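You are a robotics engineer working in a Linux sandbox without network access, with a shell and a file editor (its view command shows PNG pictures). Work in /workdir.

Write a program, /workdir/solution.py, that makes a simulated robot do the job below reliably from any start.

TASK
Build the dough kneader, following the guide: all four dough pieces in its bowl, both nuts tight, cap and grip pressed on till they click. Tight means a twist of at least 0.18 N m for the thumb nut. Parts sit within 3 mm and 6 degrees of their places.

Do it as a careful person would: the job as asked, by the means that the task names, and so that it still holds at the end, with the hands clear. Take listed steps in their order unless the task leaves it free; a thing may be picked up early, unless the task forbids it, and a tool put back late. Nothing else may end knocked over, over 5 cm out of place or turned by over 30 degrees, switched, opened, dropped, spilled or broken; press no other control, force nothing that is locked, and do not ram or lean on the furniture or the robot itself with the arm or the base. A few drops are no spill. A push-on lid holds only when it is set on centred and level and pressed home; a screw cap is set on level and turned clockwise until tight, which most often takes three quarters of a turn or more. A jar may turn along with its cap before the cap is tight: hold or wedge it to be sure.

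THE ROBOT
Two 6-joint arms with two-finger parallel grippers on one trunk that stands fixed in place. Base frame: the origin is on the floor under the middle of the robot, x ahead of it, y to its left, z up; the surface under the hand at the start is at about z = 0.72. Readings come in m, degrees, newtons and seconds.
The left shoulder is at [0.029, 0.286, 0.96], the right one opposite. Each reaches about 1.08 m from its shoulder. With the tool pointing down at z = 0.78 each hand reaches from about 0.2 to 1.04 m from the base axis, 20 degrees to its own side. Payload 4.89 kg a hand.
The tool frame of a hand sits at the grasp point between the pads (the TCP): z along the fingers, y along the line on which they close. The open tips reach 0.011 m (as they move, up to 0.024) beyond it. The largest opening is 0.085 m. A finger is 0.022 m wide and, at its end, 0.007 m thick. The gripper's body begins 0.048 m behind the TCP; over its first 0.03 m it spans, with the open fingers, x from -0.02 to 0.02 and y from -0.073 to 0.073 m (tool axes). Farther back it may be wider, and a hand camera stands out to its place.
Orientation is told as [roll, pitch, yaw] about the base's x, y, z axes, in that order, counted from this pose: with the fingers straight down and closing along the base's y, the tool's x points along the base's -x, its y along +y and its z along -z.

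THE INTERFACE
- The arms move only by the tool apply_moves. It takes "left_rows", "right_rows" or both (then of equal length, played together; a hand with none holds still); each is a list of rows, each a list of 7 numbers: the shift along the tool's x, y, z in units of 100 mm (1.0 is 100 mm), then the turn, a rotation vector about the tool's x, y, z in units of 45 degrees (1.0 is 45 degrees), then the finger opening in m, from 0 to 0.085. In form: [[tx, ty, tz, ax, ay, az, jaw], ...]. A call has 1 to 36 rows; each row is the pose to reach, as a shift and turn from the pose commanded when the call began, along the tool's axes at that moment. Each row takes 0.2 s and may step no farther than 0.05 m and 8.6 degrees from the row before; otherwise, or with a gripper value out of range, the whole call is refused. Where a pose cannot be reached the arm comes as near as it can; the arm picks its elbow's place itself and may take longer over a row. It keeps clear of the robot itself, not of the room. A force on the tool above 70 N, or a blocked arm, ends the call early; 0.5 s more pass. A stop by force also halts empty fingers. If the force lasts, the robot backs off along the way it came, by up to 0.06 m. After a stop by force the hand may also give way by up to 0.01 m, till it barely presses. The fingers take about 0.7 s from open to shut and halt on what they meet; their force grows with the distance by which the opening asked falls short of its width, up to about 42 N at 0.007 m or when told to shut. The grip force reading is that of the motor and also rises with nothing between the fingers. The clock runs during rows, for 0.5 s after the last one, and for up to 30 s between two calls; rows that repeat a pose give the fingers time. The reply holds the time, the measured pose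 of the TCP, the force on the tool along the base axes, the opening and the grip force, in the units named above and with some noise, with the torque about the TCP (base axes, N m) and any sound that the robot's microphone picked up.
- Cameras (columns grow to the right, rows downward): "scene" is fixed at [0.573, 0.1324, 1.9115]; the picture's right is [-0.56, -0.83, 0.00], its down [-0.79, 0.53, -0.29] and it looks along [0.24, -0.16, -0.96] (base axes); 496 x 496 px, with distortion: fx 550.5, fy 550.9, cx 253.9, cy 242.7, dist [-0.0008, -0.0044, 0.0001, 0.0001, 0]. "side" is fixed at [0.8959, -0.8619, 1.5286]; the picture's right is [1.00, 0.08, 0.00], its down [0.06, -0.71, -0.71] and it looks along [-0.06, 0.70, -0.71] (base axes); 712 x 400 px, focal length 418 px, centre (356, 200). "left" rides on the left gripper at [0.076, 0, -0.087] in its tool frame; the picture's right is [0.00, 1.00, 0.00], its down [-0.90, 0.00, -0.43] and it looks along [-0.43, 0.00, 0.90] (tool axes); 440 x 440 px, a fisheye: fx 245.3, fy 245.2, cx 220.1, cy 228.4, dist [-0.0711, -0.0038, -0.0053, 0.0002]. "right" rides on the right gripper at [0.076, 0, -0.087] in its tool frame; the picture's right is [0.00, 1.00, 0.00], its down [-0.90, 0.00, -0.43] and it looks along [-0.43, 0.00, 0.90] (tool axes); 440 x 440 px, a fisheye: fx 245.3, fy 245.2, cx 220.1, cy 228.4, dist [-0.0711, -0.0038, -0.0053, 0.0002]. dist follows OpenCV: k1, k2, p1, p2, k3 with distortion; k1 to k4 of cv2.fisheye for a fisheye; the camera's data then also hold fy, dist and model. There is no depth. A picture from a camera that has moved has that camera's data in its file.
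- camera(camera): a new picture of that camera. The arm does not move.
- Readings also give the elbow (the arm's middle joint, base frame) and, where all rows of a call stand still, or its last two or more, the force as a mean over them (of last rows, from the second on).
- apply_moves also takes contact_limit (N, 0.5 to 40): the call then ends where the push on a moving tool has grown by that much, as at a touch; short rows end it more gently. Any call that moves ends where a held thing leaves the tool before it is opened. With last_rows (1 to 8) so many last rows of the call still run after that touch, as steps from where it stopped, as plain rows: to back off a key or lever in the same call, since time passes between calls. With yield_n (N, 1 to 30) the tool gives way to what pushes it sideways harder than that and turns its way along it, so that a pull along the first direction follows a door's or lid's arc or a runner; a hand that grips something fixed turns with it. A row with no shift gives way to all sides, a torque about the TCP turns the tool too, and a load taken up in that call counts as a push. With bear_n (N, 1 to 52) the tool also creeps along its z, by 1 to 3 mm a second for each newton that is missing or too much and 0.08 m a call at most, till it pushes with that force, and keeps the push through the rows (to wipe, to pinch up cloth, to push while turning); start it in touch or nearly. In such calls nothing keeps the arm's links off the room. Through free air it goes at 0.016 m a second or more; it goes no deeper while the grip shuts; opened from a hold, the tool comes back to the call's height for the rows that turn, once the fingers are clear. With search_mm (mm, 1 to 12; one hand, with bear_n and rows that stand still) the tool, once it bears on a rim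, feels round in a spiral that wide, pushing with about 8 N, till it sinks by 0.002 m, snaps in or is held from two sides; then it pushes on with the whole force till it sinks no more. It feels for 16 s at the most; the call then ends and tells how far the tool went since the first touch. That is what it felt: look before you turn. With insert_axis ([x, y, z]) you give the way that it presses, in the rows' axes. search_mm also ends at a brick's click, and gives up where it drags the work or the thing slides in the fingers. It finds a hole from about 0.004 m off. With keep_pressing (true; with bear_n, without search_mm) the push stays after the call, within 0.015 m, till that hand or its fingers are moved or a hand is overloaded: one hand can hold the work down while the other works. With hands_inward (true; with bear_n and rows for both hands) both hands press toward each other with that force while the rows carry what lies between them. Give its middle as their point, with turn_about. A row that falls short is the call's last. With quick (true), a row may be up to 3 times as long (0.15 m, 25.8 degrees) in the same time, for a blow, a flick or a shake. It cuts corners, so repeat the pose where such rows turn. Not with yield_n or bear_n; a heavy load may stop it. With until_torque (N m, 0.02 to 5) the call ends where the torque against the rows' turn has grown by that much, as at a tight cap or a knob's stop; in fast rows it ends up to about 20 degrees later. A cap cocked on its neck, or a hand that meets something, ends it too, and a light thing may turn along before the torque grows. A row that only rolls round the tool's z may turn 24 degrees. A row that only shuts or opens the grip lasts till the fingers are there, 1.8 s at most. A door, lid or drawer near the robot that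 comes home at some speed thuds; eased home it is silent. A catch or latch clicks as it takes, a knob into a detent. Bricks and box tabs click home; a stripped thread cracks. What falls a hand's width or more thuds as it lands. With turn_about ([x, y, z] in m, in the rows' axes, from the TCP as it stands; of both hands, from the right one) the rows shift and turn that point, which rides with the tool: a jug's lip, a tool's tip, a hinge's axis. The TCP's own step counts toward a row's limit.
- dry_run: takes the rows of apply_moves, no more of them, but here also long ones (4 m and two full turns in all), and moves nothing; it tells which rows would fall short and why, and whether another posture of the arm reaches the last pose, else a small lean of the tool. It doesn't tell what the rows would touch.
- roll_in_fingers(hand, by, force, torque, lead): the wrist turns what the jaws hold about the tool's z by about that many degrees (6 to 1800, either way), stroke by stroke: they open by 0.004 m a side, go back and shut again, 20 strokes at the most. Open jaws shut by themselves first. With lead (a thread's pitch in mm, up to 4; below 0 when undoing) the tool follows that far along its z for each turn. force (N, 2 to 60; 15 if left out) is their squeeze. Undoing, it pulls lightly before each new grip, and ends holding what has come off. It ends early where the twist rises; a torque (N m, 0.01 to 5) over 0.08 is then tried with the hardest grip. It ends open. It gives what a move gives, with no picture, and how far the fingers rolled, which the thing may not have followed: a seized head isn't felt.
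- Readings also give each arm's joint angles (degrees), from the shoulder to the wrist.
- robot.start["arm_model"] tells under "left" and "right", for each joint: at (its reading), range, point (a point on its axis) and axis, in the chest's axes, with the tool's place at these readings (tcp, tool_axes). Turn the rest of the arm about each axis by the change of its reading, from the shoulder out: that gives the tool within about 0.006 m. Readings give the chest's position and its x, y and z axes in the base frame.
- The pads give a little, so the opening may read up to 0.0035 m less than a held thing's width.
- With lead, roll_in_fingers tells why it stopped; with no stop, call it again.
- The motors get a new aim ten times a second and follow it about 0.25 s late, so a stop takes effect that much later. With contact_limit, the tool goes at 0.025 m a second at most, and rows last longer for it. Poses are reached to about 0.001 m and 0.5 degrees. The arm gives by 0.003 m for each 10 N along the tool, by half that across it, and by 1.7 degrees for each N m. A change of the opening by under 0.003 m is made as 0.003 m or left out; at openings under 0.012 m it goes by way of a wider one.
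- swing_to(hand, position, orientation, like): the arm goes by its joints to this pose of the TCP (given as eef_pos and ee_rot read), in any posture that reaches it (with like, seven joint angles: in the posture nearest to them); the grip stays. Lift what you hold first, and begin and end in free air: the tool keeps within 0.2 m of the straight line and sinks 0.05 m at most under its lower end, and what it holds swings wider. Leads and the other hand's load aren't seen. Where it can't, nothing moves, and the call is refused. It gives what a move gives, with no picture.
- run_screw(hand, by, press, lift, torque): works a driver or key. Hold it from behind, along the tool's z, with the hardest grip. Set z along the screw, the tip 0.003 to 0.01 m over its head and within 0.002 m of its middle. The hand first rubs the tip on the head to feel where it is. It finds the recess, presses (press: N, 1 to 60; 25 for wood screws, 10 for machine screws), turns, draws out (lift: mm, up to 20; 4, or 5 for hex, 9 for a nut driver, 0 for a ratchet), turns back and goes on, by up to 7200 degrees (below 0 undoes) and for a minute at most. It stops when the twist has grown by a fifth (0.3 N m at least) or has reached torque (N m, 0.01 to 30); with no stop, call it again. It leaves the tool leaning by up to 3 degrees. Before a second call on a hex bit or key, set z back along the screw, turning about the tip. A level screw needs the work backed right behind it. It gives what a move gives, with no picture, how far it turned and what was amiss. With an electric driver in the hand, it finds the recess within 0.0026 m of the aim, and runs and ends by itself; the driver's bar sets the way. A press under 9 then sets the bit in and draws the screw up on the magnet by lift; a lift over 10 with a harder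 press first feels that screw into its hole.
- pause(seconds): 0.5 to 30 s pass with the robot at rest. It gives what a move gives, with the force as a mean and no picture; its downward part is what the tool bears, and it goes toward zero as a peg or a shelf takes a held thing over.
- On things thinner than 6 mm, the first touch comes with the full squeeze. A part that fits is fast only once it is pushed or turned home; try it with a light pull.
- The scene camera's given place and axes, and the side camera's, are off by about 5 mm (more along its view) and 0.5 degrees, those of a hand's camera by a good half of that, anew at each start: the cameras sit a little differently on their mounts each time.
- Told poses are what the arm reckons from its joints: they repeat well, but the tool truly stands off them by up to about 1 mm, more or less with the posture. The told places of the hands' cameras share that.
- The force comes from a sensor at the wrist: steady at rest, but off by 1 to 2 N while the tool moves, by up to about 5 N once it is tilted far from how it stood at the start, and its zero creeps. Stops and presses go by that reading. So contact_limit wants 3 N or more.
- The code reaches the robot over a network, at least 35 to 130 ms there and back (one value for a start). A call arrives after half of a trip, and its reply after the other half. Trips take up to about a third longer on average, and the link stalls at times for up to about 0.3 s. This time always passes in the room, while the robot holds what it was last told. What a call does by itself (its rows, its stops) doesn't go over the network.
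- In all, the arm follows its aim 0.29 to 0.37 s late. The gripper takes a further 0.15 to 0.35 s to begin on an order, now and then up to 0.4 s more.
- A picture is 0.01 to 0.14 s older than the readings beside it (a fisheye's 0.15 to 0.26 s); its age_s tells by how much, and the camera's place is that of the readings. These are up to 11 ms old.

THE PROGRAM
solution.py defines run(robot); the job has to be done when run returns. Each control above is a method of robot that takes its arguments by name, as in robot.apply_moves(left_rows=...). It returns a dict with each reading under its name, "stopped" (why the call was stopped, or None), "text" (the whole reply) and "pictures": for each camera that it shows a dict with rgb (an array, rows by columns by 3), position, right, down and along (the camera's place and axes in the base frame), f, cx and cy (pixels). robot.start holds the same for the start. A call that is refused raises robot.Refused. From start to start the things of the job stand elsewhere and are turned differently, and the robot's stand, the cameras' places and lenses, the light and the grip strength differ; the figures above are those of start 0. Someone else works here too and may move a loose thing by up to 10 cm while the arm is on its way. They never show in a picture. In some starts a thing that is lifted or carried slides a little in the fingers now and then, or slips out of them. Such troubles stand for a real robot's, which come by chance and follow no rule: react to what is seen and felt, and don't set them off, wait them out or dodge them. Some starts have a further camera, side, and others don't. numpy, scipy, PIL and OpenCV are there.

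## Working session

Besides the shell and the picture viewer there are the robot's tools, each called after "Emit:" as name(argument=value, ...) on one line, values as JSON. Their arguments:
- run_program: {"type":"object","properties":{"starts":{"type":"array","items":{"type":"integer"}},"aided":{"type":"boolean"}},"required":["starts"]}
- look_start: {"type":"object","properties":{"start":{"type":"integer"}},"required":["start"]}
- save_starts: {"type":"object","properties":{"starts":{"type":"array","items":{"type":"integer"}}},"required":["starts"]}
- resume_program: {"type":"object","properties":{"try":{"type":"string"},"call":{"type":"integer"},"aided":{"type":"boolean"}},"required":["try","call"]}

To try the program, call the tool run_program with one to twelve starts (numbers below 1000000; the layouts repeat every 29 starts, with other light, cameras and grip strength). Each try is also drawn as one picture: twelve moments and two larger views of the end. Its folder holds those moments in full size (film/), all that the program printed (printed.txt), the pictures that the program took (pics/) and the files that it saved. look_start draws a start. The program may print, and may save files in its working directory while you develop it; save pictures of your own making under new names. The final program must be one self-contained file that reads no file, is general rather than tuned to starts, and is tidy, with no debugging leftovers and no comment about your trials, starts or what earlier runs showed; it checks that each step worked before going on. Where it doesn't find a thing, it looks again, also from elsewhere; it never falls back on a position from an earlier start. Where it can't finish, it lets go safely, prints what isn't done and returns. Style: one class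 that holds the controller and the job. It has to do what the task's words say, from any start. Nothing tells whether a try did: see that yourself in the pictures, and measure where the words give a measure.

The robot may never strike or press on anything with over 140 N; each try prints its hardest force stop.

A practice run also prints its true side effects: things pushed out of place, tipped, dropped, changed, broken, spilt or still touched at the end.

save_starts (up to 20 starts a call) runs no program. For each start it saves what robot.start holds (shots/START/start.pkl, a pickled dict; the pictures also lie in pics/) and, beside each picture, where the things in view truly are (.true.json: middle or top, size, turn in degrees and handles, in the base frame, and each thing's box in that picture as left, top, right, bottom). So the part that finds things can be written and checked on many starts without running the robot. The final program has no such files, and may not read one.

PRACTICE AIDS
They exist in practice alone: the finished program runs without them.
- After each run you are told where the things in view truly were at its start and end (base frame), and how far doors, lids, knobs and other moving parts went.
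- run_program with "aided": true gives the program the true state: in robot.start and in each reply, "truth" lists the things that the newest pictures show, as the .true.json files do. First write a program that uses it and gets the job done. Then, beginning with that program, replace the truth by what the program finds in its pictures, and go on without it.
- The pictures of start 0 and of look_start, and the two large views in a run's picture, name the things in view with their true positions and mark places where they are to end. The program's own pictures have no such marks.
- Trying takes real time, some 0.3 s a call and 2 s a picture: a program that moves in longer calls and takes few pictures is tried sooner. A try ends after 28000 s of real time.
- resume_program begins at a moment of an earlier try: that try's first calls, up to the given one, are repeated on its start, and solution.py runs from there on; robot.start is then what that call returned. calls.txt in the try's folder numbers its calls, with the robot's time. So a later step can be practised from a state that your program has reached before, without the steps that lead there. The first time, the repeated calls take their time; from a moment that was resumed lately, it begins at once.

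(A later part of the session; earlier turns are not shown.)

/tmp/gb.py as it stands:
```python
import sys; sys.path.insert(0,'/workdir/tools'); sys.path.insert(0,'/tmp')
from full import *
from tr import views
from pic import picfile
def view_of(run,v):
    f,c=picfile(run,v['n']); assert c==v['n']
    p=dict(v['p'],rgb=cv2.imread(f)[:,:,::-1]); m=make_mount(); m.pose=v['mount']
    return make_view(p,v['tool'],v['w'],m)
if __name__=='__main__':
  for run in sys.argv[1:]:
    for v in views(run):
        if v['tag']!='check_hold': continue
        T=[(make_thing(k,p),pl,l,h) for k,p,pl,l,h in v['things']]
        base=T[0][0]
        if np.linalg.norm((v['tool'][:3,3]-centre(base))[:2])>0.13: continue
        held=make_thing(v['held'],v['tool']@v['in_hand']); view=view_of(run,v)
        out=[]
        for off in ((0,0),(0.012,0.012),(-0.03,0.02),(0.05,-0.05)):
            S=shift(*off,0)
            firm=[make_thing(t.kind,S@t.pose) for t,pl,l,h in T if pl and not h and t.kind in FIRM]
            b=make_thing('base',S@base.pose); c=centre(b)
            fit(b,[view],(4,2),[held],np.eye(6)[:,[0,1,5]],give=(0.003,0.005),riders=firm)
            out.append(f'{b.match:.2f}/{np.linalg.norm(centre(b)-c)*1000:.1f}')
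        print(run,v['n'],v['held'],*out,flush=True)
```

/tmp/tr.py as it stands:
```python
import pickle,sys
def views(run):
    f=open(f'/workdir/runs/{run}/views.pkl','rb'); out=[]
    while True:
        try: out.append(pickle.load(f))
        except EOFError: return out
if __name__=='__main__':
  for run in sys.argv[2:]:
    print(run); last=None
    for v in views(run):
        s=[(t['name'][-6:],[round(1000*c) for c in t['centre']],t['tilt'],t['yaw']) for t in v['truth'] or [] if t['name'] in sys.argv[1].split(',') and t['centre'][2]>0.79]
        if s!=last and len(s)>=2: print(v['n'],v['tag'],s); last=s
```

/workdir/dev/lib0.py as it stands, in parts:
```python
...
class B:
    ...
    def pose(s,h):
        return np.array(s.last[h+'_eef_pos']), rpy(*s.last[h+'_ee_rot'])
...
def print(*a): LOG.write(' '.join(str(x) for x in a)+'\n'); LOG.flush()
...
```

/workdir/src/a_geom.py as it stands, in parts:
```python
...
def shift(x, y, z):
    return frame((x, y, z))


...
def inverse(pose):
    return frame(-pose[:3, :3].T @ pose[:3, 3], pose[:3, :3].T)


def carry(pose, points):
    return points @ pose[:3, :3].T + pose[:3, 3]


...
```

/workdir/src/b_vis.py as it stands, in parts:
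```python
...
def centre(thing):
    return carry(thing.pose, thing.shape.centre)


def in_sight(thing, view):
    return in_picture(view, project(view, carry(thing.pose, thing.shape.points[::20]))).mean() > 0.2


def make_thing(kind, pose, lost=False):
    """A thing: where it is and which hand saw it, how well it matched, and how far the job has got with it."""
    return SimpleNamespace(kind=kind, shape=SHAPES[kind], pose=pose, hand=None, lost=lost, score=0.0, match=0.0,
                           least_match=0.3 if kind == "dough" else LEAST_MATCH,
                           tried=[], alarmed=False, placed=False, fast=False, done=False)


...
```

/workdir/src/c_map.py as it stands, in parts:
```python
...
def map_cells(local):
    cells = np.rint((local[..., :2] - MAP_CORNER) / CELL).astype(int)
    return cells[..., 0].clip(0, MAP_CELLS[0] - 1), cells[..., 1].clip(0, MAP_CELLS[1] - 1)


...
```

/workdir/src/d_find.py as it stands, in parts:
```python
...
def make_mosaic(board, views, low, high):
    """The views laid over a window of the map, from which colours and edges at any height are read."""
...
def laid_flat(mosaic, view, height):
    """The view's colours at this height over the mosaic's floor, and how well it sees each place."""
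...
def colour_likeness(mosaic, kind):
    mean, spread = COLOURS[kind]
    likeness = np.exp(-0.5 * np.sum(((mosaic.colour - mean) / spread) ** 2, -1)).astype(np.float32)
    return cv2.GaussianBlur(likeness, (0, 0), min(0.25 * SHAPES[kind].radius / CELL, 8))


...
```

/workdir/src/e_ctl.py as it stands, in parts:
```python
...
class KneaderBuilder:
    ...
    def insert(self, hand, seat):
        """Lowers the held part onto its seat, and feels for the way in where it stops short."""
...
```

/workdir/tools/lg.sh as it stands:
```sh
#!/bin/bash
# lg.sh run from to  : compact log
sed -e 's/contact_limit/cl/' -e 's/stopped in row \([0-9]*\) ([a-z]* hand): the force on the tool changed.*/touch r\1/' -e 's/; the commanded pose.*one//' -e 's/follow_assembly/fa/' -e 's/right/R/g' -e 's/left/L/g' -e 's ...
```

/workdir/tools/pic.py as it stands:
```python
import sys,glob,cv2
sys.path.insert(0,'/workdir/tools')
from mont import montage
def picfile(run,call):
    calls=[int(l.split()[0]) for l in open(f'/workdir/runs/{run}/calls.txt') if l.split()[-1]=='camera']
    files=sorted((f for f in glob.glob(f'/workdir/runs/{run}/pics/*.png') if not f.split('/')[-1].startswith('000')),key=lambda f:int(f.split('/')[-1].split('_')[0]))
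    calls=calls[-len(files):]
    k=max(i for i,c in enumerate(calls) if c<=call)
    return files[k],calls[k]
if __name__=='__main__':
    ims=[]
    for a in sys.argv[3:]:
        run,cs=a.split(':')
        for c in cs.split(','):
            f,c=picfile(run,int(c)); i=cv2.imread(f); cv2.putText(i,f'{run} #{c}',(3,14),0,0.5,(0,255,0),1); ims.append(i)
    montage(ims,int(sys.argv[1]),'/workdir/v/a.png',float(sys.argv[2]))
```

```bash
cd /workdir && cut -d' ' -f1-5 runs/022_start68/log.txt | sed 's/([0-9.]*)//g' | head -70 | pr -2 -t -w 140; head -60 runs/025_start68/log.txt | pr -3 -t -w 140
```

```text
still4 50.4/0.1 | 36.4/2.3 36.4/2.1				      still4 49.6/0.0 | 45.6/0.0!4 36.1/1.4
still1 50.1/0.1 | 35.6/2.9 36.1/2.5				      still1 49.6/0.1 | 45.1/1.0 36.1/1.1
move2 50.4/0.0 | 36.4/2.4 36.4/2.8				      move2 50.1/0.1 | 36.4/0.0!2 36.4/0.1
move8 50.1/0.1 | 36.4/1.0!8 36.4/1.1				      move8 50.4/0.0 | 36.1/1.5 36.1/0.7
move16 50.4/0.2 | 36.1/1.0 36.1/1.3				      move16 50.7/0.1 | 36.1/0.1 36.1/1.4
ramp 49.6/0.0 | 36.4/1.6 36.4/2.1				      ramp 50.1/0.0 | 35.6/1.6 35.6/1.3
rampstill 50.1/0.1 | 32.5/23.0 36.4/0.7				      rampstill 50.4/0.0 | 36.1/1.1 36.1/0.7
still4 50.4/0.0 | 36.1/1.6 36.1/1.0				      still4 49.6/0.0 | 36.1/0.7 36.1/0.9
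still1 50.4/0.0 | 36.4/0.8 36.4/1.2				      still1 50.1/0.0 | 36.4/0.1!1 36.4/0.5
move2 50.1/0.1 | 35.3/2.1 35.3/2.0				      move2 50.4/0.0 | 35.6/1.1 36.1/1.2
move8 50.1/0.0 | 35.3/1.9 35.3/1.8				      move8 50.7/0.0 | 36.1/0.9 36.1/1.4
move16 50.1/0.1 | 35.3/1.9 35.3/2.2				      move16 50.1/0.1 | 38.9/0.0!9 36.4/0.8
ramp 49.6/0.1 | 37.2/4.6!8 34.4/2.6				      ramp 50.1/0.0 | 35.6/0.7 35.6/1.5
rampstill 50.1/0.2 | 35.3/1.9 35.3/1.8				      rampstill 50.4/0.0 | 36.1/0.8 36.1/1.1
still4 50.1/0.1 | 36.4/0.6!4 36.4/0.7				      still4 49.6/0.0 | 36.4/0.7!4 36.4/1.0
still1 50.4/0.1 | 36.1/0.9 36.1/0.9				      still1 50.1/0.1 | 36.4/0.7!1 36.4/0.7
move2 50.7/0.0 | 36.1/1.4 36.4/1.0				      move2 50.4/0.1 | 35.6/1.1 35.6/1.5
move8 50.1/0.0 | 35.3/2.0 35.3/1.6				      move8 50.4/0.0 | 36.1/1.0 36.1/0.7
move16 50.1/0.0 | 36.4/1.5!9 36.4/1.2				      move16 50.1/0.1 | 35.3/1.9 35.3/2.6
ramp 50.1/0.0 | 36.4/0.5!8 36.4/1.2				      ramp 49.6/0.1 | 36.4/0.6!8 36.1/0.8
rampstill 50.1/0.0 | 35.3/2.6 35.3/1.5				      rampstill 50.1/0.0 | 34.7/2.4 35.3/2.3
still4 49.6/0.0 | 36.7/4.0!4 36.1/1.6				      still4 49.6/0.0 | 36.1/0.6!4 36.1/0.8
still1 49.6/0.1 | 36.1/1.0 36.1/1.3				      still1 49.6/0.2 | 36.1/0.8!1 36.1/0.6
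move2 50.1/0.1 | 35.3/1.8 35.3/2.3				      move2 50.1/0.0 | 34.7/1.5 35.3/1.7
move8 49.6/0.1 | 36.1/0.6!8 36.4/0.8				      move8 49.6/0.0 | 45.6/0.1!8 33.6/4.1
move16 50.1/0.1 | 34.7/2.6 35.3/2.5				      move16 50.7/0.0 | 36.1/0.7!7 36.1/0.6
ramp 49.6/0.0 | 36.1/1.2 36.1/0.6				      ramp 50.1/0.0 | 36.1/1.1 36.1/1.6
rampstill 49.6/0.0 | 36.1/1.2 36.1/0.8				      rampstill 50.1/0.1 | 43.1/1.1!3 36.1/1.1
still4 50.1/0.1 | 36.1/0.2!4 36.4/1.3				      still4 50.1/0.1 | 36.4/0.0!4 36.4/0.5
still1 50.1/0.1 | 36.4/0.6!1 36.4/0.7				      still1 50.1/0.1 | 35.6/0.8 35.6/1.2
move2 50.4/0.0 | 35.6/1.1 36.1/1.5				      move2 50.4/0.1 | 36.1/1.3 36.1/0.8
move8 50.7/0.1 | 36.1/0.6 36.1/0.8				      move8 50.1/0.1 | 34.7/2.1 34.7/1.7
move16 50.1/0.1 | 34.7/1.7 35.3/2.2				      move16 49.6/0.0 | 36.1/0.3 36.1/1.2
ramp 49.6/0.1 | 36.4/0.4!8 36.4/0.7				      ramp 50.1/0.0 | 34.7/2.3 35.3/1.5
rampstill 50.1/0.1 | 35.3/2.1 35.3/1.7				      rampstill 49.6/0.0 | 36.1/0.8 36.1/0.8
40 35.5 40.3/0.1 36.4/2.3		       40 35.5 40.3/0.1 36.1/0.9		      40 35.5 40.0/0.0 35.6/1.3
40 34.7 40.0/0.0 36.1/2.4!		       40 34.7 39.5/0.2 35.6/1.3		      40 34.7 40.3/0.1 35.3/1.2
41.5 35.5 41.2/0.1 36.4/2.0		       41.5 35.5 42.0/0.0 36.1/0.6!		      41.5 35.5 42.0/0.1 36.1/0.2!
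41.5 34.7 42.0/0.0 36.1/2.3		       41.5 34.7 42.0/0.1 40.0/1.2!		      41.5 34.7 42.0/0.0 35.3/0.9!
43 35.5 43.1/0.1 36.4/2.0		       43 35.5 43.1/0.0 36.1/0.2!		      43 35.5 42.8/0.2 35.6/0.9!
43 34.7 42.8/0.1 35.3/1.3!		       43 34.7 42.8/0.0 35.6/0.8!		      43 34.7 42.8/0.2 44.8/0.1!
44.5 35.5 44.8/0.0 36.4/0.2!		       44.5 35.5 44.5/0.1 35.6/1.0		      44.5 35.5 44.5/0.1 36.1/1.1
44.5 34.7 45.1/0.1 34.4/2.5		       44.5 34.7 44.5/0.1 35.3/1.1		      44.5 34.7 44.8/0.1 35.3/1.1
46 35.5 45.9/0.1 36.4/0.6!		       46 35.5 45.9/0.1 36.1/0.0!		      46 35.5 45.9/0.1 36.1/0.0!
46 34.7 45.9/0.1 34.7/2.4		       46 34.7 45.9/0.0 35.3/0.5!		      46 34.7 45.9/0.1 36.1/0.1!
48 35.5 47.9/0.1 36.1/1.4		       48 35.5 47.9/0.0 34.4/2.5		      48 35.5 48.4/0.1 35.6/0.9
48 34.7 48.4/0.1 35.3/2.5		       48 34.7 47.9/0.1 34.4/1.8		      48 34.7 48.4/0.0 35.3/1.7
50 35.5 50.1/0.1 36.1/0.2!		       50 35.5 50.1/0.1 36.1/0.4!		      50 35.5 50.1/0.1 34.4/1.7
50 34.7 50.1/0.0 36.4/0.1!		       50 34.7 50.1/0.0 35.3/1.2!		      50 34.7 50.1/0.0 34.4/1.6
53 35.5 53.2/0.0 36.1/0.9		       53 35.5 53.2/0.1 35.6/0.9		      53 35.5 52.9/0.0 36.1/0.3!
53 34.7 53.5/0.1 35.3/1.6		       53 34.7 53.5/0.0 35.3/1.4		      53 34.7 53.2/0.0 34.4/2.5
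56 35.5 56.0/0.0 36.1/0.8!		       56 35.5 56.0/0.1 34.4/2.6		      56 35.5 56.0/0.0 35.6/0.1!
56 34.7 56.0/0.0 39.5/1.6!		       56 34.7 56.0/0.1 34.4/1.7		      56 34.7 56.0/0.1 35.3/1.3
62 35.5 61.6/0.1 36.1/0.5		       62 35.5 61.9/0.1 36.1/0.4!		      62 35.5 61.9/0.0 35.6/0.7
62 34.7 61.9/0.1 35.6/0.0!		       62 34.7 61.9/0.0 35.3/0.8		      62 34.7 62.4/0.0 35.3/1.5
```

```bash
cd /workdir && cat > solution.py <<'E'
def run(robot):
    h = 'right'
    f = open('log.txt', 'w')
    def show(r): return f"{r[h+'_gripper_width']*1000:.1f}/{r[h+'_finger_force']}" + ('!' if r['stopped'] else '')
    def go(w, n, z=0): return robot.apply_moves(right_rows=[[0, 0, z, 0, 0, 0, w / 1000]] * n)
    r = robot.dry_run(right_rows=[[0, 0, 0, 0, 0, 0, 0.05]])
    f.write(repr({k: v for k, v in r.items() if k != 'pictures'})[:600] + '\n')
    live = h + '_gripper_width' in r
    for k in range(8):
        a = go(50, 4); t0 = a['time_s']
        r = go(35.5, 1, 0.012 * (-1) ** (k + 1)); out = [show(a), '|', f"{r['time_s'] - t0:.1f}:" + show(r)]
        for j in range(14):
            r = robot.dry_run(right_rows=[[0, 0, 0, 0, 0, 0, 0.0355]]) if live else robot.camera(camera='scene')
            out.append(f"{r['time_s'] - t0:.1f}:" + show(r))
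        f.write(' '.join(out) + '\n'); f.flush()
    go(50, 4)
E
```

```text
(no output)
```

Emit:
resume_program(try="021_start68", call=117)

```text
start 68: the program crashed; ended at 294 s after 4 calls; force stops 0; side effects: kn lump2 is still touched; picture: runs/027_start68/film.png
truly, at the start (base frame, m): kneader base middle [0.546, -0.546, 0.798], turned -135.0 degrees; kneader bowl middle [0.769, -0.408, 0.769], turned -135.0 degrees; dough paddle middle [0.454, -0.772, 0.797], turned -135.0 degrees; dough piece middle [0.606, -0.158, 0.736], turned 151.0 degrees; dough piece middle [0.676, -0.264, 0.745], turned -92.0 degrees; dough piece middle [0.552, -0.22, 0.736], turned -48.0 degrees; dough piece middle [0.532, -0.308, 0.74], turned 83.0 degrees; cross bar middle [0.341, -0.751, 0.735], turned -135.0 degrees; brass bush middle [0.235, -0.653, 0.739], turned -72.0 degrees; crank arm middle [0.35, -0.491, 0.744], turned 66.0 degrees; thumb nut middle [0.387, -0.878, 0.738], turned -35.0 degrees; thumb nut middle [0.332, -0.954, 0.738], turned -55.0 degrees; red cap middle [0.154, -0.752, 0.736], turned -94.0 degrees; wooden grip middle [0.876, -0.298, 0.741], turned -132.0 degrees; orange t-shirt middle [0.14, -0.982, 0.752], its own corners (two of the hem, then the upper outer ends) [[0.08, -0.929, 0.721], [0.137, -0.974, 0.721], [0.105, -1.086, 0.721], [0.155, -0.889, 0.721]], the middle of its top edge [0.183, -1.057, 0.725], 21% lying open; napkin middle [0.813, 0.019, 0.72], its own corners [[0.815, 0.21, 0.721], [0.628, 0.029, 0.721], [0.809, -0.162, 0.721], [0.996, 0.019, 0.722]], 100% lying open
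truly, at the end (base frame, m): kneader base middle [0.546, -0.546, 0.798], turned -135.0 degrees; kneader bowl middle [0.546, -0.545, 0.789], turned -152.0 degrees; dough paddle middle [0.546, -0.545, 0.821], turned -135.0 degrees; dough piece middle [0.606, -0.158, 0.736], turned 151.0 degrees; dough piece middle [0.676, -0.264, 0.745], turned -92.0 degrees; dough piece middle [0.552, -0.22, 0.736], turned -48.0 degrees; dough piece middle [0.532, -0.308, 0.74], turned 83.0 degrees; cross bar middle [0.341, -0.751, 0.735], turned -135.0 degrees; brass bush middle [0.235, -0.653, 0.739], turned -72.0 degrees; crank arm middle [0.35, -0.491, 0.744], turned 66.0 degrees; thumb nut middle [0.387, -0.878, 0.738], turned -35.0 degrees; thumb nut middle [0.332, -0.954, 0.738], turned -55.0 degrees; red cap middle [0.154, -0.752, 0.736], turned -94.0 degrees; wooden grip middle [0.871, -0.294, 0.741], turned 149.0 degrees; grey work board middle [0.546, -0.546, 0.724], turned -135.0 degrees; napkin middle [0.813, 0.019, 0.72], its own corners [[0.815, 0.21, 0.721], [0.628, 0.029, 0.721], [0.809, -0.162, 0.721], [0.996, 0.019, 0.722]], 100% lying open
Traceback (most recent call last):
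  File "solution.py", line 14, in run
    out.append(f"{r['time_s'] - t0:.1f}:" + show(r))
                  ~^^^^^^^^^^
KeyError: 'time_s'
```

```bash
cd /workdir && cat runs/027_start68/log.txt
```

```text
{'stopped': None, 'text': 'every row is in reach', 'every row is in reach': ''}
```

```bash
cd /workdir && cat > solution.py <<'E'
def run(robot):
    h = 'right'
    f = open('log.txt', 'w')
    def show(r): return f"{r[h+'_gripper_width']*1000:.1f}/{r[h+'_finger_force']}" + ('!' if r['stopped'] else '')
    def go(w, n): return robot.apply_moves(right_rows=[[0, 0, 0, 0, 0, 0, w / 1000]] * n)
    def wig(w, n, s): return robot.apply_moves(right_rows=[[0, 0, s * 0.012 * (k % 2 == 0), 0, 0, 0, w / 1000] for k in range(n)])
    robot.apply_moves(right_rows=[[0, 0, -0.1 * k, 0, 0, 0, 0.05] for k in range(1, 8)])
    for k in range(48):
        a = go(50, 4); t0 = a['time_s']
        r = wig(35.5, 1 + k // 2 % 3, (-1) ** k); out = [show(a), '|', f"{r['time_s'] - t0:.1f}:" + show(r)]
        for j in range(3):
            r = robot.pause(seconds=0.5)
            out.append(f"{r['time_s'] - t0:.1f}:" + show(r))
        f.write(' '.join(out) + '\n'); f.flush()
E
```

```text
(no output)
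```

Emit:
resume_program(try="021_start68", call=117)

```text
start 68: the program ran to its end; ended at 616 s after 241 calls; force stops 0; side effects: none; picture: runs/028_start68/film.png
truly, at the start (base frame, m): kneader base middle [0.546, -0.546, 0.798], turned -135.0 degrees; kneader bowl middle [0.769, -0.408, 0.769], turned -135.0 degrees; dough paddle middle [0.454, -0.772, 0.797], turned -135.0 degrees; dough piece middle [0.606, -0.158, 0.736], turned 151.0 degrees; dough piece middle [0.676, -0.264, 0.745], turned -92.0 degrees; dough piece middle [0.552, -0.22, 0.736], turned -48.0 degrees; dough piece middle [0.532, -0.308, 0.74], turned 83.0 degrees; cross bar middle [0.341, -0.751, 0.735], turned -135.0 degrees; brass bush middle [0.235, -0.653, 0.739], turned -72.0 degrees; crank arm middle [0.35, -0.491, 0.744], turned 66.0 degrees; thumb nut middle [0.387, -0.878, 0.738], turned -35.0 degrees; thumb nut middle [0.332, -0.954, 0.738], turned -55.0 degrees; red cap middle [0.154, -0.752, 0.736], turned -94.0 degrees; wooden grip middle [0.876, -0.298, 0.741], turned -132.0 degrees; orange t-shirt middle [0.14, -0.982, 0.752], its own corners (two of the hem, then the upper outer ends) [[0.08, -0.929, 0.721], [0.137, -0.974, 0.721], [0.105, -1.086, 0.721], [0.155, -0.889, 0.721]], the middle of its top edge [0.183, -1.057, 0.725], 21% lying open; napkin middle [0.813, 0.019, 0.72], its own corners [[0.815, 0.21, 0.721], [0.628, 0.029, 0.721], [0.809, -0.162, 0.721], [0.996, 0.019, 0.722]], 100% lying open
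truly, at the end (base frame, m): kneader base middle [0.546, -0.546, 0.798], turned -135.0 degrees; kneader bowl middle [0.546, -0.545, 0.789], turned -152.0 degrees; dough paddle middle [0.546, -0.545, 0.821], turned -135.0 degrees; dough piece middle [0.606, -0.158, 0.736], turned 151.0 degrees; dough piece middle [0.676, -0.264, 0.745], turned -92.0 degrees; dough piece middle [0.552, -0.22, 0.736], turned -48.0 degrees; dough piece middle [0.532, -0.308, 0.74], turned 83.0 degrees; cross bar middle [0.341, -0.751, 0.735], turned -135.0 degrees; brass bush middle [0.235, -0.653, 0.739], turned -72.0 degrees; crank arm middle [0.35, -0.491, 0.744], turned 66.0 degrees; thumb nut middle [0.387, -0.878, 0.738], turned -35.0 degrees; thumb nut middle [0.332, -0.954, 0.738], turned -55.0 degrees; red cap middle [0.154, -0.752, 0.736], turned -94.0 degrees; wooden grip middle [0.871, -0.294, 0.741], turned 149.0 degrees; grey work board middle [0.546, -0.546, 0.724], turned -135.0 degrees; napkin middle [0.813, 0.019, 0.72], its own corners [[0.815, 0.21, 0.721], [0.628, 0.029, 0.721], [0.809, -0.162, 0.721], [0.996, 0.019, 0.722]], 100% lying open
```

```bash
cd /workdir && cat runs/028_start68/log.txt
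```

```text
50.4/0.0 | 1.5:35.3/0.0 2.6:35.3/0.1 3.7:35.3/0.0 4.8:35.3/0.0
50.4/0.0 | 1.5:35.3/0.1 2.6:35.3/0.1 3.7:35.3/0.1 4.8:35.3/0.1
50.4/0.1 | 1.2:35.3/0.0 2.3:35.3/0.0 3.4:35.3/0.2 4.5:35.3/0.1
50.4/0.1 | 1.8:35.3/0.0 2.9:35.3/0.1 4.0:35.3/0.1 5.1:35.3/0.0
50.4/0.1 | 1.3:35.3/0.0 2.4:35.3/0.0 3.5:35.3/0.1 4.6:35.3/0.0
50.4/0.1 | 1.3:35.3/0.1 2.4:35.3/0.0 3.5:35.3/0.1 4.6:35.3/0.0
50.4/0.0 | 1.6:35.3/0.0 2.7:35.3/0.1 3.8:35.3/0.1 4.9:35.3/0.0
50.4/0.1 | 1.6:35.3/0.1 2.7:35.3/0.0 3.8:35.3/0.2 4.9:35.3/0.1
50.4/0.1 | 1.8:35.3/0.0 2.9:35.3/0.0 4.0:35.3/0.0 5.1:35.3/0.0
50.4/0.2 | 1.8:35.3/0.1 2.9:35.3/0.1 4.0:35.3/0.1 5.1:35.3/0.0
50.4/0.1 | 1.3:35.3/0.0 2.4:35.3/0.0 3.6:35.3/0.0 4.6:35.3/0.1
50.4/0.0 | 1.3:35.3/0.1 2.4:35.3/0.0 3.5:35.3/0.0 4.6:35.3/0.0
50.4/0.1 | 1.5:35.3/0.1 2.6:35.3/0.1 3.7:35.3/0.1 4.8:35.3/0.1
50.4/0.1 | 1.6:35.3/0.1 2.7:35.3/0.1 3.9:35.3/0.1 5.0:35.3/0.0
50.4/0.0 | 1.1:35.3/0.0 2.2:35.3/0.1 3.3:35.3/0.1 4.4:35.3/0.1
50.4/0.0 | 1.1:35.3/0.2 2.2:35.3/0.1 3.3:35.3/0.1 4.4:35.3/0.0
50.4/0.1 | 1.3:35.3/0.0 2.5:35.3/0.1 3.6:35.3/0.1 4.7:35.3/0.1
50.4/0.0 | 1.3:35.3/0.1 2.4:35.3/0.0 3.5:35.3/0.0 4.6:35.3/0.0
50.4/0.0 | 1.5:35.3/0.1 2.6:35.3/0.1 3.7:35.3/0.0 4.8:35.3/0.0
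50.4/0.2 | 1.5:35.3/0.1 2.6:35.3/0.0 3.7:35.3/0.1 4.8:35.3/0.1
50.4/0.0 | 1.2:35.3/0.1 2.3:35.3/0.2 3.4:35.3/0.0 4.5:35.3/0.1
50.4/0.0 | 1.8:35.3/0.1 2.9:35.3/0.1 4.0:35.3/0.1 5.1:35.3/0.1
50.4/0.0 | 1.3:35.3/0.0 2.4:35.3/0.0 3.6:35.3/0.0 4.7:35.3/0.0
50.4/0.0 | 1.3:35.3/0.0 2.4:35.3/0.0 3.5:35.3/0.1 4.6:35.3/0.0
50.4/0.1 | 1.6:35.3/0.0 2.7:35.3/0.1 3.8:35.3/0.0 4.9:35.3/0.1
50.4/0.0 | 1.6:35.3/0.1 2.7:35.3/0.1 3.8:35.3/0.1 4.9:35.3/0.0
50.4/0.0 | 1.8:35.3/0.0 2.9:35.3/0.1 4.0:35.3/0.0 5.1:35.3/0.0
50.4/0.0 | 1.8:35.3/0.0 2.9:35.3/0.1 4.0:35.3/0.0 5.1:35.3/0.1
50.4/0.0 | 1.4:35.3/0.0 2.5:35.3/0.1 3.6:35.3/0.1 4.7:35.3/0.0
50.4/0.0 | 1.3:35.3/0.0 2.4:35.3/0.0 3.5:35.3/0.2 4.6:35.3/0.0
50.4/0.0 | 1.5:35.3/0.0 2.6:35.3/0.1 3.7:35.3/0.0 4.8:35.3/0.0
50.4/0.0 | 1.5:35.3/0.0 2.6:35.3/0.0 3.7:35.3/0.0 4.8:35.3/0.1
50.4/0.1 | 1.2:35.3/0.0 2.3:35.3/0.0 3.4:35.3/0.1 4.5:35.3/0.0
50.4/0.0 | 1.8:35.3/0.1 2.9:35.3/0.0 4.0:35.3/0.1 5.1:35.3/0.1
50.4/0.1 | 1.3:35.3/0.1 2.4:35.3/0.0 3.5:35.3/0.1 4.6:35.3/0.0
50.4/0.0 | 1.3:35.3/0.0 2.4:35.3/0.0 3.5:35.3/0.1 4.6:35.3/0.0
50.4/0.1 | 1.6:35.3/0.1 2.7:35.3/0.0 3.8:35.3/0.0 4.9:35.3/0.0
50.4/0.1 | 1.6:35.3/0.0 2.7:35.3/0.0 3.8:35.3/0.1 4.9:35.3/0.0
50.4/0.0 | 1.1:35.3/0.2 2.2:35.3/0.1 3.3:35.3/0.1 4.4:35.3/0.0
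50.4/0.1 | 1.1:35.3/0.0 2.2:35.3/0.2 3.3:35.3/0.0 4.4:35.3/0.1
50.4/0.0 | 1.4:35.3/0.0 2.5:35.3/0.1 3.6:35.3/0.1 4.7:35.3/0.1
50.4/0.0 | 1.3:35.3/0.1 2.4:35.3/0.2 3.5:35.3/0.0 4.6:35.3/0.1
50.4/0.1 | 1.5:35.3/0.1 2.6:35.3/0.1 3.7:35.3/0.1 4.8:35.3/0.1
50.4/0.0 | 1.5:35.3/0.2 2.7:35.3/0.1 3.8:35.3/0.0 4.9:35.3/0.0
50.4/0.1 | 1.2:35.3/0.1 2.3:35.3/0.1 3.4:35.3/0.0 4.7:35.3/0.1
50.4/0.1 | 1.7:35.3/0.1 2.8:35.3/0.0 4.0:35.3/0.0 5.1:35.3/0.0
50.4/0.1 | 1.3:35.3/0.1 2.4:35.3/0.0 3.5:35.3/0.1 4.6:35.3/0.1
50.4/0.1 | 1.4:35.3/0.1 2.5:35.3/0.0 3.6:35.3/0.0 4.7:35.3/0.1
```

```bash
cd /workdir && cat > solution.py <<'E'
def run(robot):
    h = 'right'
    f = open('log.txt', 'w')
    def show(r): return f"{r[h+'_gripper_width']*1000:.1f}/{r[h+'_finger_force']}" + ('!' if r['stopped'] else '')
    def go(w, n): return show(robot.apply_moves(right_rows=[[0, 0, 0, 0, 0, 0, w / 1000]] * n))
    for W in (38, 37.5, 37, 36.5, 36, 35.75, 35.5, 35.25, 35, 34.5, 34):
        for k in range(3):
            for start in (42, 50):
                f.write(f'{W} {start} {go(62, 3)} {go(start, 3)} | {go(W, 1)} {go(W, 6)}\n'); f.flush()
    go(50, 4)
E
```

```text
(no output)
```

Emit:
resume_program(try="021_start68", call=117)

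```text
start 68: the program ran to its end; ended at 760 s after 265 calls; force stops 0; side effects: kn lump2 broken; picture: runs/029_start68/film.png
truly, at the start (base frame, m): kneader base middle [0.546, -0.546, 0.798], turned -135.0 degrees; kneader bowl middle [0.769, -0.408, 0.769], turned -135.0 degrees; dough paddle middle [0.454, -0.772, 0.797], turned -135.0 degrees; dough piece middle [0.606, -0.158, 0.736], turned 151.0 degrees; dough piece middle [0.676, -0.264, 0.745], turned -92.0 degrees; dough piece middle [0.552, -0.22, 0.736], turned -48.0 degrees; dough piece middle [0.532, -0.308, 0.74], turned 83.0 degrees; cross bar middle [0.341, -0.751, 0.735], turned -135.0 degrees; brass bush middle [0.235, -0.653, 0.739], turned -72.0 degrees; crank arm middle [0.35, -0.491, 0.744], turned 66.0 degrees; thumb nut middle [0.387, -0.878, 0.738], turned -35.0 degrees; thumb nut middle [0.332, -0.954, 0.738], turned -55.0 degrees; red cap middle [0.154, -0.752, 0.736], turned -94.0 degrees; wooden grip middle [0.876, -0.298, 0.741], turned -132.0 degrees; orange t-shirt middle [0.14, -0.982, 0.752], its own corners (two of the hem, then the upper outer ends) [[0.08, -0.929, 0.721], [0.137, -0.974, 0.721], [0.105, -1.086, 0.721], [0.155, -0.889, 0.721]], the middle of its top edge [0.183, -1.057, 0.725], 21% lying open; napkin middle [0.813, 0.019, 0.72], its own corners [[0.815, 0.21, 0.721], [0.628, 0.029, 0.721], [0.809, -0.162, 0.721], [0.996, 0.019, 0.722]], 100% lying open
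truly, at the end (base frame, m): kneader base middle [0.546, -0.546, 0.798], turned -135.0 degrees; kneader bowl middle [0.546, -0.545, 0.789], turned -152.0 degrees; dough paddle middle [0.546, -0.545, 0.821], turned -135.0 degrees; dough piece middle [0.606, -0.158, 0.736], turned 151.0 degrees; dough piece middle [0.676, -0.264, 0.745], turned -92.0 degrees; dough piece middle [0.551, -0.22, 0.736], turned -50.0 degrees; dough piece middle [0.532, -0.308, 0.74], turned 83.0 degrees; cross bar middle [0.341, -0.751, 0.735], turned -135.0 degrees; brass bush middle [0.235, -0.653, 0.739], turned -72.0 degrees; crank arm middle [0.35, -0.491, 0.744], turned 66.0 degrees; thumb nut middle [0.387, -0.878, 0.738], turned -35.0 degrees; thumb nut middle [0.332, -0.954, 0.738], turned -55.0 degrees; red cap middle [0.154, -0.752, 0.736], turned -94.0 degrees; wooden grip middle [0.871, -0.294, 0.741], turned 149.0 degrees; grey work board middle [0.546, -0.546, 0.724], turned -135.0 degrees; napkin middle [0.813, 0.019, 0.72], its own corners [[0.815, 0.21, 0.721], [0.628, 0.029, 0.721], [0.809, -0.162, 0.721], [0.996, 0.019, 0.722]], 100% lying open
```

```bash
cd /workdir && pr -2 -t -w 140 runs/029_start68/log.txt
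```

```text
38 42 62.4/0.1 42.3/0.0 | 38.9/0.4 38.4/0.6			      35.75 50 61.9/0.1 50.1/0.1 | 35.6/2.7 35.6/1.7
38 50 62.4/0.1 50.4/0.0 | 38.9/1.1 38.9/0.7			      35.75 42 62.4/0.1 42.3/0.1 | 36.1/2.2 36.1/2.2
38 42 62.4/0.3 42.3/0.0 | 38.9/0.7 38.9/0.7			      35.75 50 62.4/0.2 50.4/0.0 | 36.4/1.2 36.4/2.2
38 50 61.6/0.0 49.6/0.0 | 38.1/0.1 38.1/1.2			      35.5 42 61.9/0.1 42.0/0.0 | 35.6/2.2 35.6/2.1
38 42 61.9/0.1 42.0/0.1 | 38.4/0.7 38.4/0.8			      35.5 50 62.4/0.0 50.4/0.1 | 36.1/1.4 36.1/1.8
38 50 61.9/0.0 50.1/0.1 | 38.4/0.6 38.4/0.6			      35.5 42 61.6/0.1 41.7/0.1 | 36.4/0.3! 36.4/1.1
37.5 42 62.4/0.2 42.3/0.1 | 38.1/1.0 38.1/1.1			      35.5 50 62.4/0.0 50.4/0.1 | 36.1/1.9 36.1/1.4
37.5 50 62.4/0.2 50.4/0.0 | 38.1/0.4 38.1/1.5			      35.5 42 62.7/0.1 41.7/0.0 | 36.4/0.8 36.4/1.5
37.5 42 61.6/0.0 41.7/0.0 | 36.4/1.9 36.4/2.0			      35.5 50 61.9/0.0 50.1/0.0 | 35.3/2.3 35.6/2.4
37.5 50 61.9/0.1 50.1/0.1 | 37.5/1.3 37.5/1.2			      35.25 42 61.9/0.0 42.0/0.1 | 36.1/1.3 36.1/1.7
37.5 42 62.4/0.0 42.3/0.1 | 38.1/0.5 38.1/1.5			      35.25 50 62.4/0.0 50.4/0.0 | 30.5/13.6! 36.4/0.0
37.5 50 62.7/0.2 49.6/0.0 | 38.1/1.2 38.1/0.7			      35.25 42 61.9/0.0 42.0/0.1 | 35.6/1.3 35.6/1.5
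37 42 61.9/0.0 42.0/0.0 | 37.5/1.5 37.5/1.0			      35.25 50 62.4/0.0 50.4/0.0 | 45.6/1.1 36.4/1.1!
37 50 62.4/0.1 50.4/0.1 | 36.1/2.4 36.1/2.2			      35.25 42 61.9/0.0 42.0/0.0 | 35.6/1.3 35.6/1.7
37 42 61.6/0.1 41.7/0.1 | 37.5/1.7 37.2/1.2			      35.25 50 62.4/0.1 50.4/0.1 | 36.1/1.0 36.1/1.5
37 50 61.9/0.0 50.1/0.0 | 37.5/0.8 37.5/1.1			      35 42 61.6/0.1 41.7/0.0 | 35.6/1.3 35.6/1.8
37 42 62.4/0.1 42.3/0.1 | 36.7/1.9 36.7/1.7			      35 50 62.4/0.1 50.4/0.2 | 45.1/0.1! 36.1/0.5
37 50 62.4/0.1 50.4/0.2 | 36.4/1.7 36.7/1.7			      35 42 61.9/0.1 42.0/0.0 | 35.6/1.6 35.6/2.0
36.5 42 62.4/0.1 42.0/0.1 | 37.2/1.8 37.2/2.0			      35 50 62.4/0.0 50.4/0.0 | 35.6/0.3! 35.6/1.3
36.5 50 62.7/0.0 49.6/0.1 | 36.7/0.4 37.2/0.5!			      35 42 62.4/0.0 42.3/0.0 | 34.7/2.1 34.7/1.9
36.5 42 61.9/0.1 42.0/0.1 | 36.7/1.7 36.7/1.1			      35 50 62.4/0.1 50.4/0.1 | 34.7/2.9 34.7/2.2
36.5 50 62.4/0.1 50.4/0.1 | 37.2/1.1 37.2/1.6			      34.5 42 62.4/0.0 42.3/0.0 | 35.3/1.7 35.3/1.4
36.5 42 61.9/0.0 42.0/0.1 | 37.2/0.6! 37.2/0.7			      34.5 50 61.9/0.0 50.1/0.0 | 34.4/2.7 34.4/2.5
36.5 50 61.9/0.0 50.1/0.2 | 37.2/0.2! 37.2/0.4			      34.5 42 62.4/0.1 42.3/0.0 | 34.7/1.3 35.3/2.2
36 42 61.9/0.0 42.0/0.1 | 36.7/1.6 36.7/1.2			      34.5 50 61.6/0.1 49.6/0.0 | 34.7/1.9! 34.7/2.4
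36 50 62.4/0.1 50.4/0.0 | 35.6/2.6 35.6/2.3			      34.5 42 61.6/0.0 41.7/0.1 | 35.3/1.8! 34.7/1.9
36 42 62.4/0.1 42.3/0.1 | 45.9/0.1! 36.7/1.5			      34.5 50 61.6/0.0 49.6/0.1 | 38.1/0.7 35.6/0.5!
36 50 62.4/0.0 50.4/0.1 | 35.6/2.2 36.1/2.1			      34 42 62.4/0.0 42.3/0.2 | 35.3/0.4! 35.3/1.6
36 42 62.4/0.1 42.3/0.2 | 35.6/1.5 36.1/2.3			      34 50 61.9/0.0 50.1/0.1 | 34.4/2.0 34.4/1.3
36 50 62.4/0.1 50.4/0.0 | 35.6/1.8 35.6/1.9			      34 42 62.4/0.1 42.3/0.1 | 35.3/0.9! 35.3/1.6
35.75 42 62.4/0.0 42.3/0.1 | 36.4/2.0 36.4/1.5			      34 50 61.9/0.1 50.1/0.0 | 34.4/2.1 34.4/1.5
35.75 50 61.9/0.2 50.1/0.1 | 36.4/1.4 36.4/1.3			      34 42 62.4/0.0 42.3/0.1 | 35.3/0.9! 34.7/1.2
35.75 42 62.4/0.1 42.3/0.0 | 35.6/1.7 35.6/1.6			      34 50 61.9/0.0 50.1/0.1 | 34.4/1.3 34.4/1.1
```

```bash
cd /workdir && cat tools/matches.py | head -30; python tools/matches.py $(ls runs | grep -E "^0(18|19|20|21)_") 2>&1 | cut -c1-220 | head -40; tools/lg.sh 021_start70 "== advance grip" "" | grep -vE "^ +#.*(camera|cl=)" | cut -c1-170 | tail -42
```

```text
import re,sys,collections
for r in sys.argv[1:]:
    d=collections.defaultdict(list)
    for l in open(f'/workdir/runs/{r}/log.txt'):
        m=re.match(r'  inspect \w+ (\w+) (placed)? ?(True|False) ([\d.]+)',l)
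        if m: d[m[1]+('*' if m[2] else '')].append(float(m[4]) if m[3]=='True' else 0)
        m=re.match(r' +fit glance (\w+) match ([\d.]+)',l)
        if m: d['g:'+m[1]].append(float(m[2]))
    print(r,' '.join(f'{k}={sorted(v)[:2]}'.replace(' ','') for k,v in d.items() if min(v)<0.45))
018_start30 
018_start34 
018_start36 
018_start55 
019_start36 g:base=[0.44,0.53] crank=[0,0.47]
019_start55 base=[0,0.43] g:base=[0.35,0.43] dough=[0,0.58]
020_start30 g:base=[0.35,0.44]
020_start34 g:base=[0.41,0.48] dough=[0.37,0.37] g:dough=[0.34,0.35] grip=[0.43,0.52]
020_start38 dough=[0.37,0.49] g:dough=[0.4,0.4] g:base=[0.32,0.47] bowl=[0,0.52] g:bowl=[0.04,0.58] dough*=[0.43,0.54]
020_start43 g:base=[0.39,0.44]
020_start44 g:base=[0.4,0.49] paddle=[0.44] paddle*=[0.44] dough=[0,0.46] g:dough=[0.4,0.47] bush=[0,0.45] crank=[0.43]
020_start53 g:base=[0.35,0.49]
021_start60 g:base=[0.37,0.5] paddle*=[0.43] dough=[0,0.3] g:dough=[0.29,0.4] nut=[0.37,0.56] grip=[0.44,0.49]
021_start62 g:base=[0.38,0.42] dough=[0,0.49] crank=[0,0.47]
021_start64 g:base=[0.35,0.51] dough=[0.44,0.55] g:dough=[0.38,0.39] dough*=[0.44,0.55] grip=[0.44,0.58]
021_start66 g:base=[0.34,0.44] paddle=[0.44] dough=[0.42,0.46] g:dough=[0.43,0.49] dough*=[0.42,0.46] crank=[0,0.42] grip=[0.41,0.51]
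021_start68 g:base=[0.39,0.47] crank=[0,0.5] grip=[0,0.54]
021_start70 g:base=[0.32,0.46] dough=[0.34,0.39] g:dough=[0.34,0.37] grip=[0,0] grip*=[0,0]
  inspect R grip placed False 0.52 at [753.6 -215.9 905.9] lean 0.4 yaw 89 | minus truth [-173.4 -616.9 164.9] tilt 180 yaw 95.0
   high views till # 672
   views till # 678
  inspect R grip  False 0.52 at [712.1 -603.4 729.8] lean 85.7 yaw 86 | minus truth [-214.9 -1004.4 -11.2] tilt 180 yaw 95.0
   views till # 684
  inspect R grip  False 0.52 at [745.9 -614.6 728.0] lean 68.4 yaw -1 | minus truth [-181.1 -1015.6 -13.0] tilt 180 yaw 95.0
   views till # 690
  inspect R grip  False 0.52 at [787.7 -614.7 726.8] lean 70.9 yaw 2 | minus truth [-139.3 -1015.7 -14.2] tilt 180 yaw 95.0
  > find_on_seat grip
   views till # 696
  > fa R grip
     fit fa base match 0.61 score 3092 moved [-0.2 0.1 0.1] rot [-0.  -0.1 -0. ]
  inspect R grip placed False 0.52 at [753.5 -215.8 905.5] lean 0.4 yaw 89 | minus truth [-173.5 -616.8 164.5] tilt 180 yaw 95.0
   high views till # 745
   views till # 751
  inspect R grip  False 0.52 at [714.3 -603.3 730.1] lean 86.4 yaw 86 | minus truth [-212.7 -1004.3 -10.9] tilt 180 yaw 95.0
   views till # 757
  inspect R grip  False 0.52 at [747.6 -613.7 729.6] lean 72.0 yaw 1 | minus truth [-179.4 -1014.7 -11.4] tilt 180 yaw 95.0
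   views till # 764
  inspect L grip  False 0.52 at [874.7 312.9 730.1] lean 65.9 yaw -173 | minus truth [-52.3 -88.1 -10.9] tilt 180 yaw 95.0
  > find_on_seat grip
   views till # 771
  > fa R grip
     fit fa base match 0.60 score 3339 moved [0.3 0.2 -0.1] rot [-0.  0. -0.]
     fit fa base match 0.42 score 505 moved [-0.0 -0.1 0.0] rot [ 0. -0. -0.]
     fit fa bush match 0.40 score 32 moved [-0.0 0.1 -0.0] rot [ 0.  0. -0.]
  inspect R grip placed False 0.52 at [753.8 -215.7 905.5] lean 0.3 yaw 89 | minus truth [-173.2 -616.7 164.5] tilt 180 yaw 95.0
Traceback (most recent call last):
  File "solution.py", line 1957, in logged
    try: return step(*a)
                ~~~~^^^^
  File "solution.py", line 1778, in advance
    self.locate(part)
    ~~~~~~~~~~~^^^^^^
  File "solution.py", line 1982, in method
    try: return getattr(KneaderBuilder, name)(self, *a, **k)
                ~~~~~~~~~~~~~~~~~~~~~~~~~~~~~^^^^^^^^^^^^^^^
  File "solution.py", line 1359, in locate
    raise LookupError(f"the {thing.kind} is not to be found")
LookupError: the grip is not to be found

END call 772 t 2034 cpu 176 pics 262
```

```bash
cd /workdir && tools/lg.sh 021_start70 "== advance grip" "" | grep -vE "^ +#.*(camera)" | cut -c1-190 | head -40; cat > /tmp/o2.py <<'E'
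import sys; sys.path.insert(0,'/tmp')
from gb import *
run='021_start70'
V=views(run)
board=make_thing('board',V[25]['board'])
print(board.pose.round(3))
S=[v for v in V if 696<v['n']<=745]
vs=[view_of(run,v) for v in S]
mos=make_mosaic(board,vs,(-0.42,-0.76),(0.37,0.75))
tot=0;w=1e-6
for v in vs:
    c,wt=laid_flat(mos,v,0.02); tot=tot+wt[...,None]*c; w=w+wt
im=(tot/w[...,None]).clip(0,255).astype(np.uint8)[:,:,::-1].copy()
t=make_thing('grip',shift(0.927,0.401,0.72)); loc=carry(inverse(board.pose),centre(t)); cell=map_cells(loc); print(loc)
cv2.circle(im,(int(cell[1]),int(cell[0])),16,(0,255,0),1)
cv2.imwrite('/workdir/v/a.png',cv2.resize(im,None,fx=1.8,fy=1.8))
print(mos.colour[cell[0],cell[1]],colour_likeness(mos,'grip')[cell[0],cell[1]],sum(in_sight(t,v) for v in vs))
E
OMP_NUM_THREADS=1 python /tmp/o2.py
```

```text
== advance grip call 580 t 1609 cpu 141 pics 181
  > locate grip
   views till # 587
  inspect L grip  True 0.52 at [844.5 263.6 741.4] lean 85.1 yaw 143 | minus truth [0.5 -0.4 0.4] tilt 85 yaw 152.0
  > pick L grip
  > glance grip
     fit glance grip match 0.58 score 61 moved [-0.1 -0.6 0.0] rot [0.  1.1 0.1]
   # 590 1637s L=9 cl=5 [865.0 291.6 780.5] [-0.1, 40.1, 52.8] F [2.6, 2.1, 1.5] w 38.4 f 0.0  
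   # 591 1639s L=9 cl=5 [854.0 275.4 757.0] [-0.1, 40.2, 53.3] F [2.9, 1.4, 1.5] w 38.4 f 0.0  
   # 592 1641s L=4 cl=3 [853.3 274.8 756.3] [-0.1, 40.1, 53.3] F [2.2, 1.8, 1.6] w 38.4 f 0.0  
   # 593 1643s L=4 [853.5 274.8 754.9] [-0.1, 40.2, 52.8] F [2.2, 1.5, 1.5] w 26.0 f 44.0  
   # 594 1645s L=5 cl=20 [853.2 275.1 770.1] [-0.1, 40.1, 52.8] F [2.7, 1.8, 1.1] w 26.0 f 44.0  
  > set_down L
   # 595 1647s L=20 [846.4 275.7 935.4] [-0.1, 40.0, 52.8] F [2.9, 1.6, 1.5] w 0.0 f 32.0 STOP stopped in row 9 (L hand): the held thing L the tool heard: thud
  SETBACK the part slipped out of the fingers
== advance grip call 595 t 1647 cpu 144 pics 185
  > locate grip
   high views till # 604
   views till # 610
  inspect L grip  False 0.52 at [877.2 311.5 725.1] lean 82.4 yaw -179 | minus truth [-49.8 -89.5 -15.9] tilt 180 yaw 95.0
   views till # 616
  inspect L grip  False 0.52 at [811.4 311.5 726.3] lean 82.3 yaw -179 | minus truth [-115.6 -89.5 -14.7] tilt 180 yaw 95.0
  > find_on_seat grip
   views till # 623
  > fa R grip
     fit fa base match 0.60 score 3356 moved [0.1 -0.0 -0.1] rot [ 0. -0.  0.]
     fit fa base match 0.42 score 522 moved [-0.2 -0.2 -0.4] rot [ 0. -0.  0.]
  inspect R grip placed False 0.52 at [753.6 -215.9 905.9] lean 0.4 yaw 89 | minus truth [-173.4 -616.9 164.9] tilt 180 yaw 95.0
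   high views till # 672
   views till # 678
  inspect R grip  False 0.52 at [712.1 -603.4 729.8] lean 85.7 yaw 86 | minus truth [-214.9 -1004.4 -11.2] tilt 180 yaw 95.0
   views till # 684
  inspect R grip  False 0.52 at [745.9 -614.6 728.0] lean 68.4 yaw -1 | minus truth [-181.1 -1015.6 -13.0] tilt 180 yaw 95.0
   views till # 690
  inspect R grip  False 0.52 at [787.7 -614.7 726.8] lean 70.9 yaw 2 | minus truth [-139.3 -1015.7 -14.2] tilt 180 yaw 95.0
  > find_on_seat grip
   views till # 696
  > fa R grip
     fit fa base match 0.61 score 3092 moved [-0.2 0.1 0.1] rot [-0.  -0.1 -0. ]
  inspect R grip placed False 0.52 at [753.5 -215.8 905.5] lean 0.4 yaw 89 | minus truth [-173.5 -616.8 164.5] tilt 180 yaw 95.0
[[ 1.     0.002  0.     0.772]
 [-0.002  1.     0.    -0.151]
 [ 0.     0.     1.     0.72 ]
 [ 0.     0.     0.     1.   ]]
[0.15394311 0.55217584 0.0216    ]
[-0.3958131   0.3225276   0.35284397] 0.15377279 2
```

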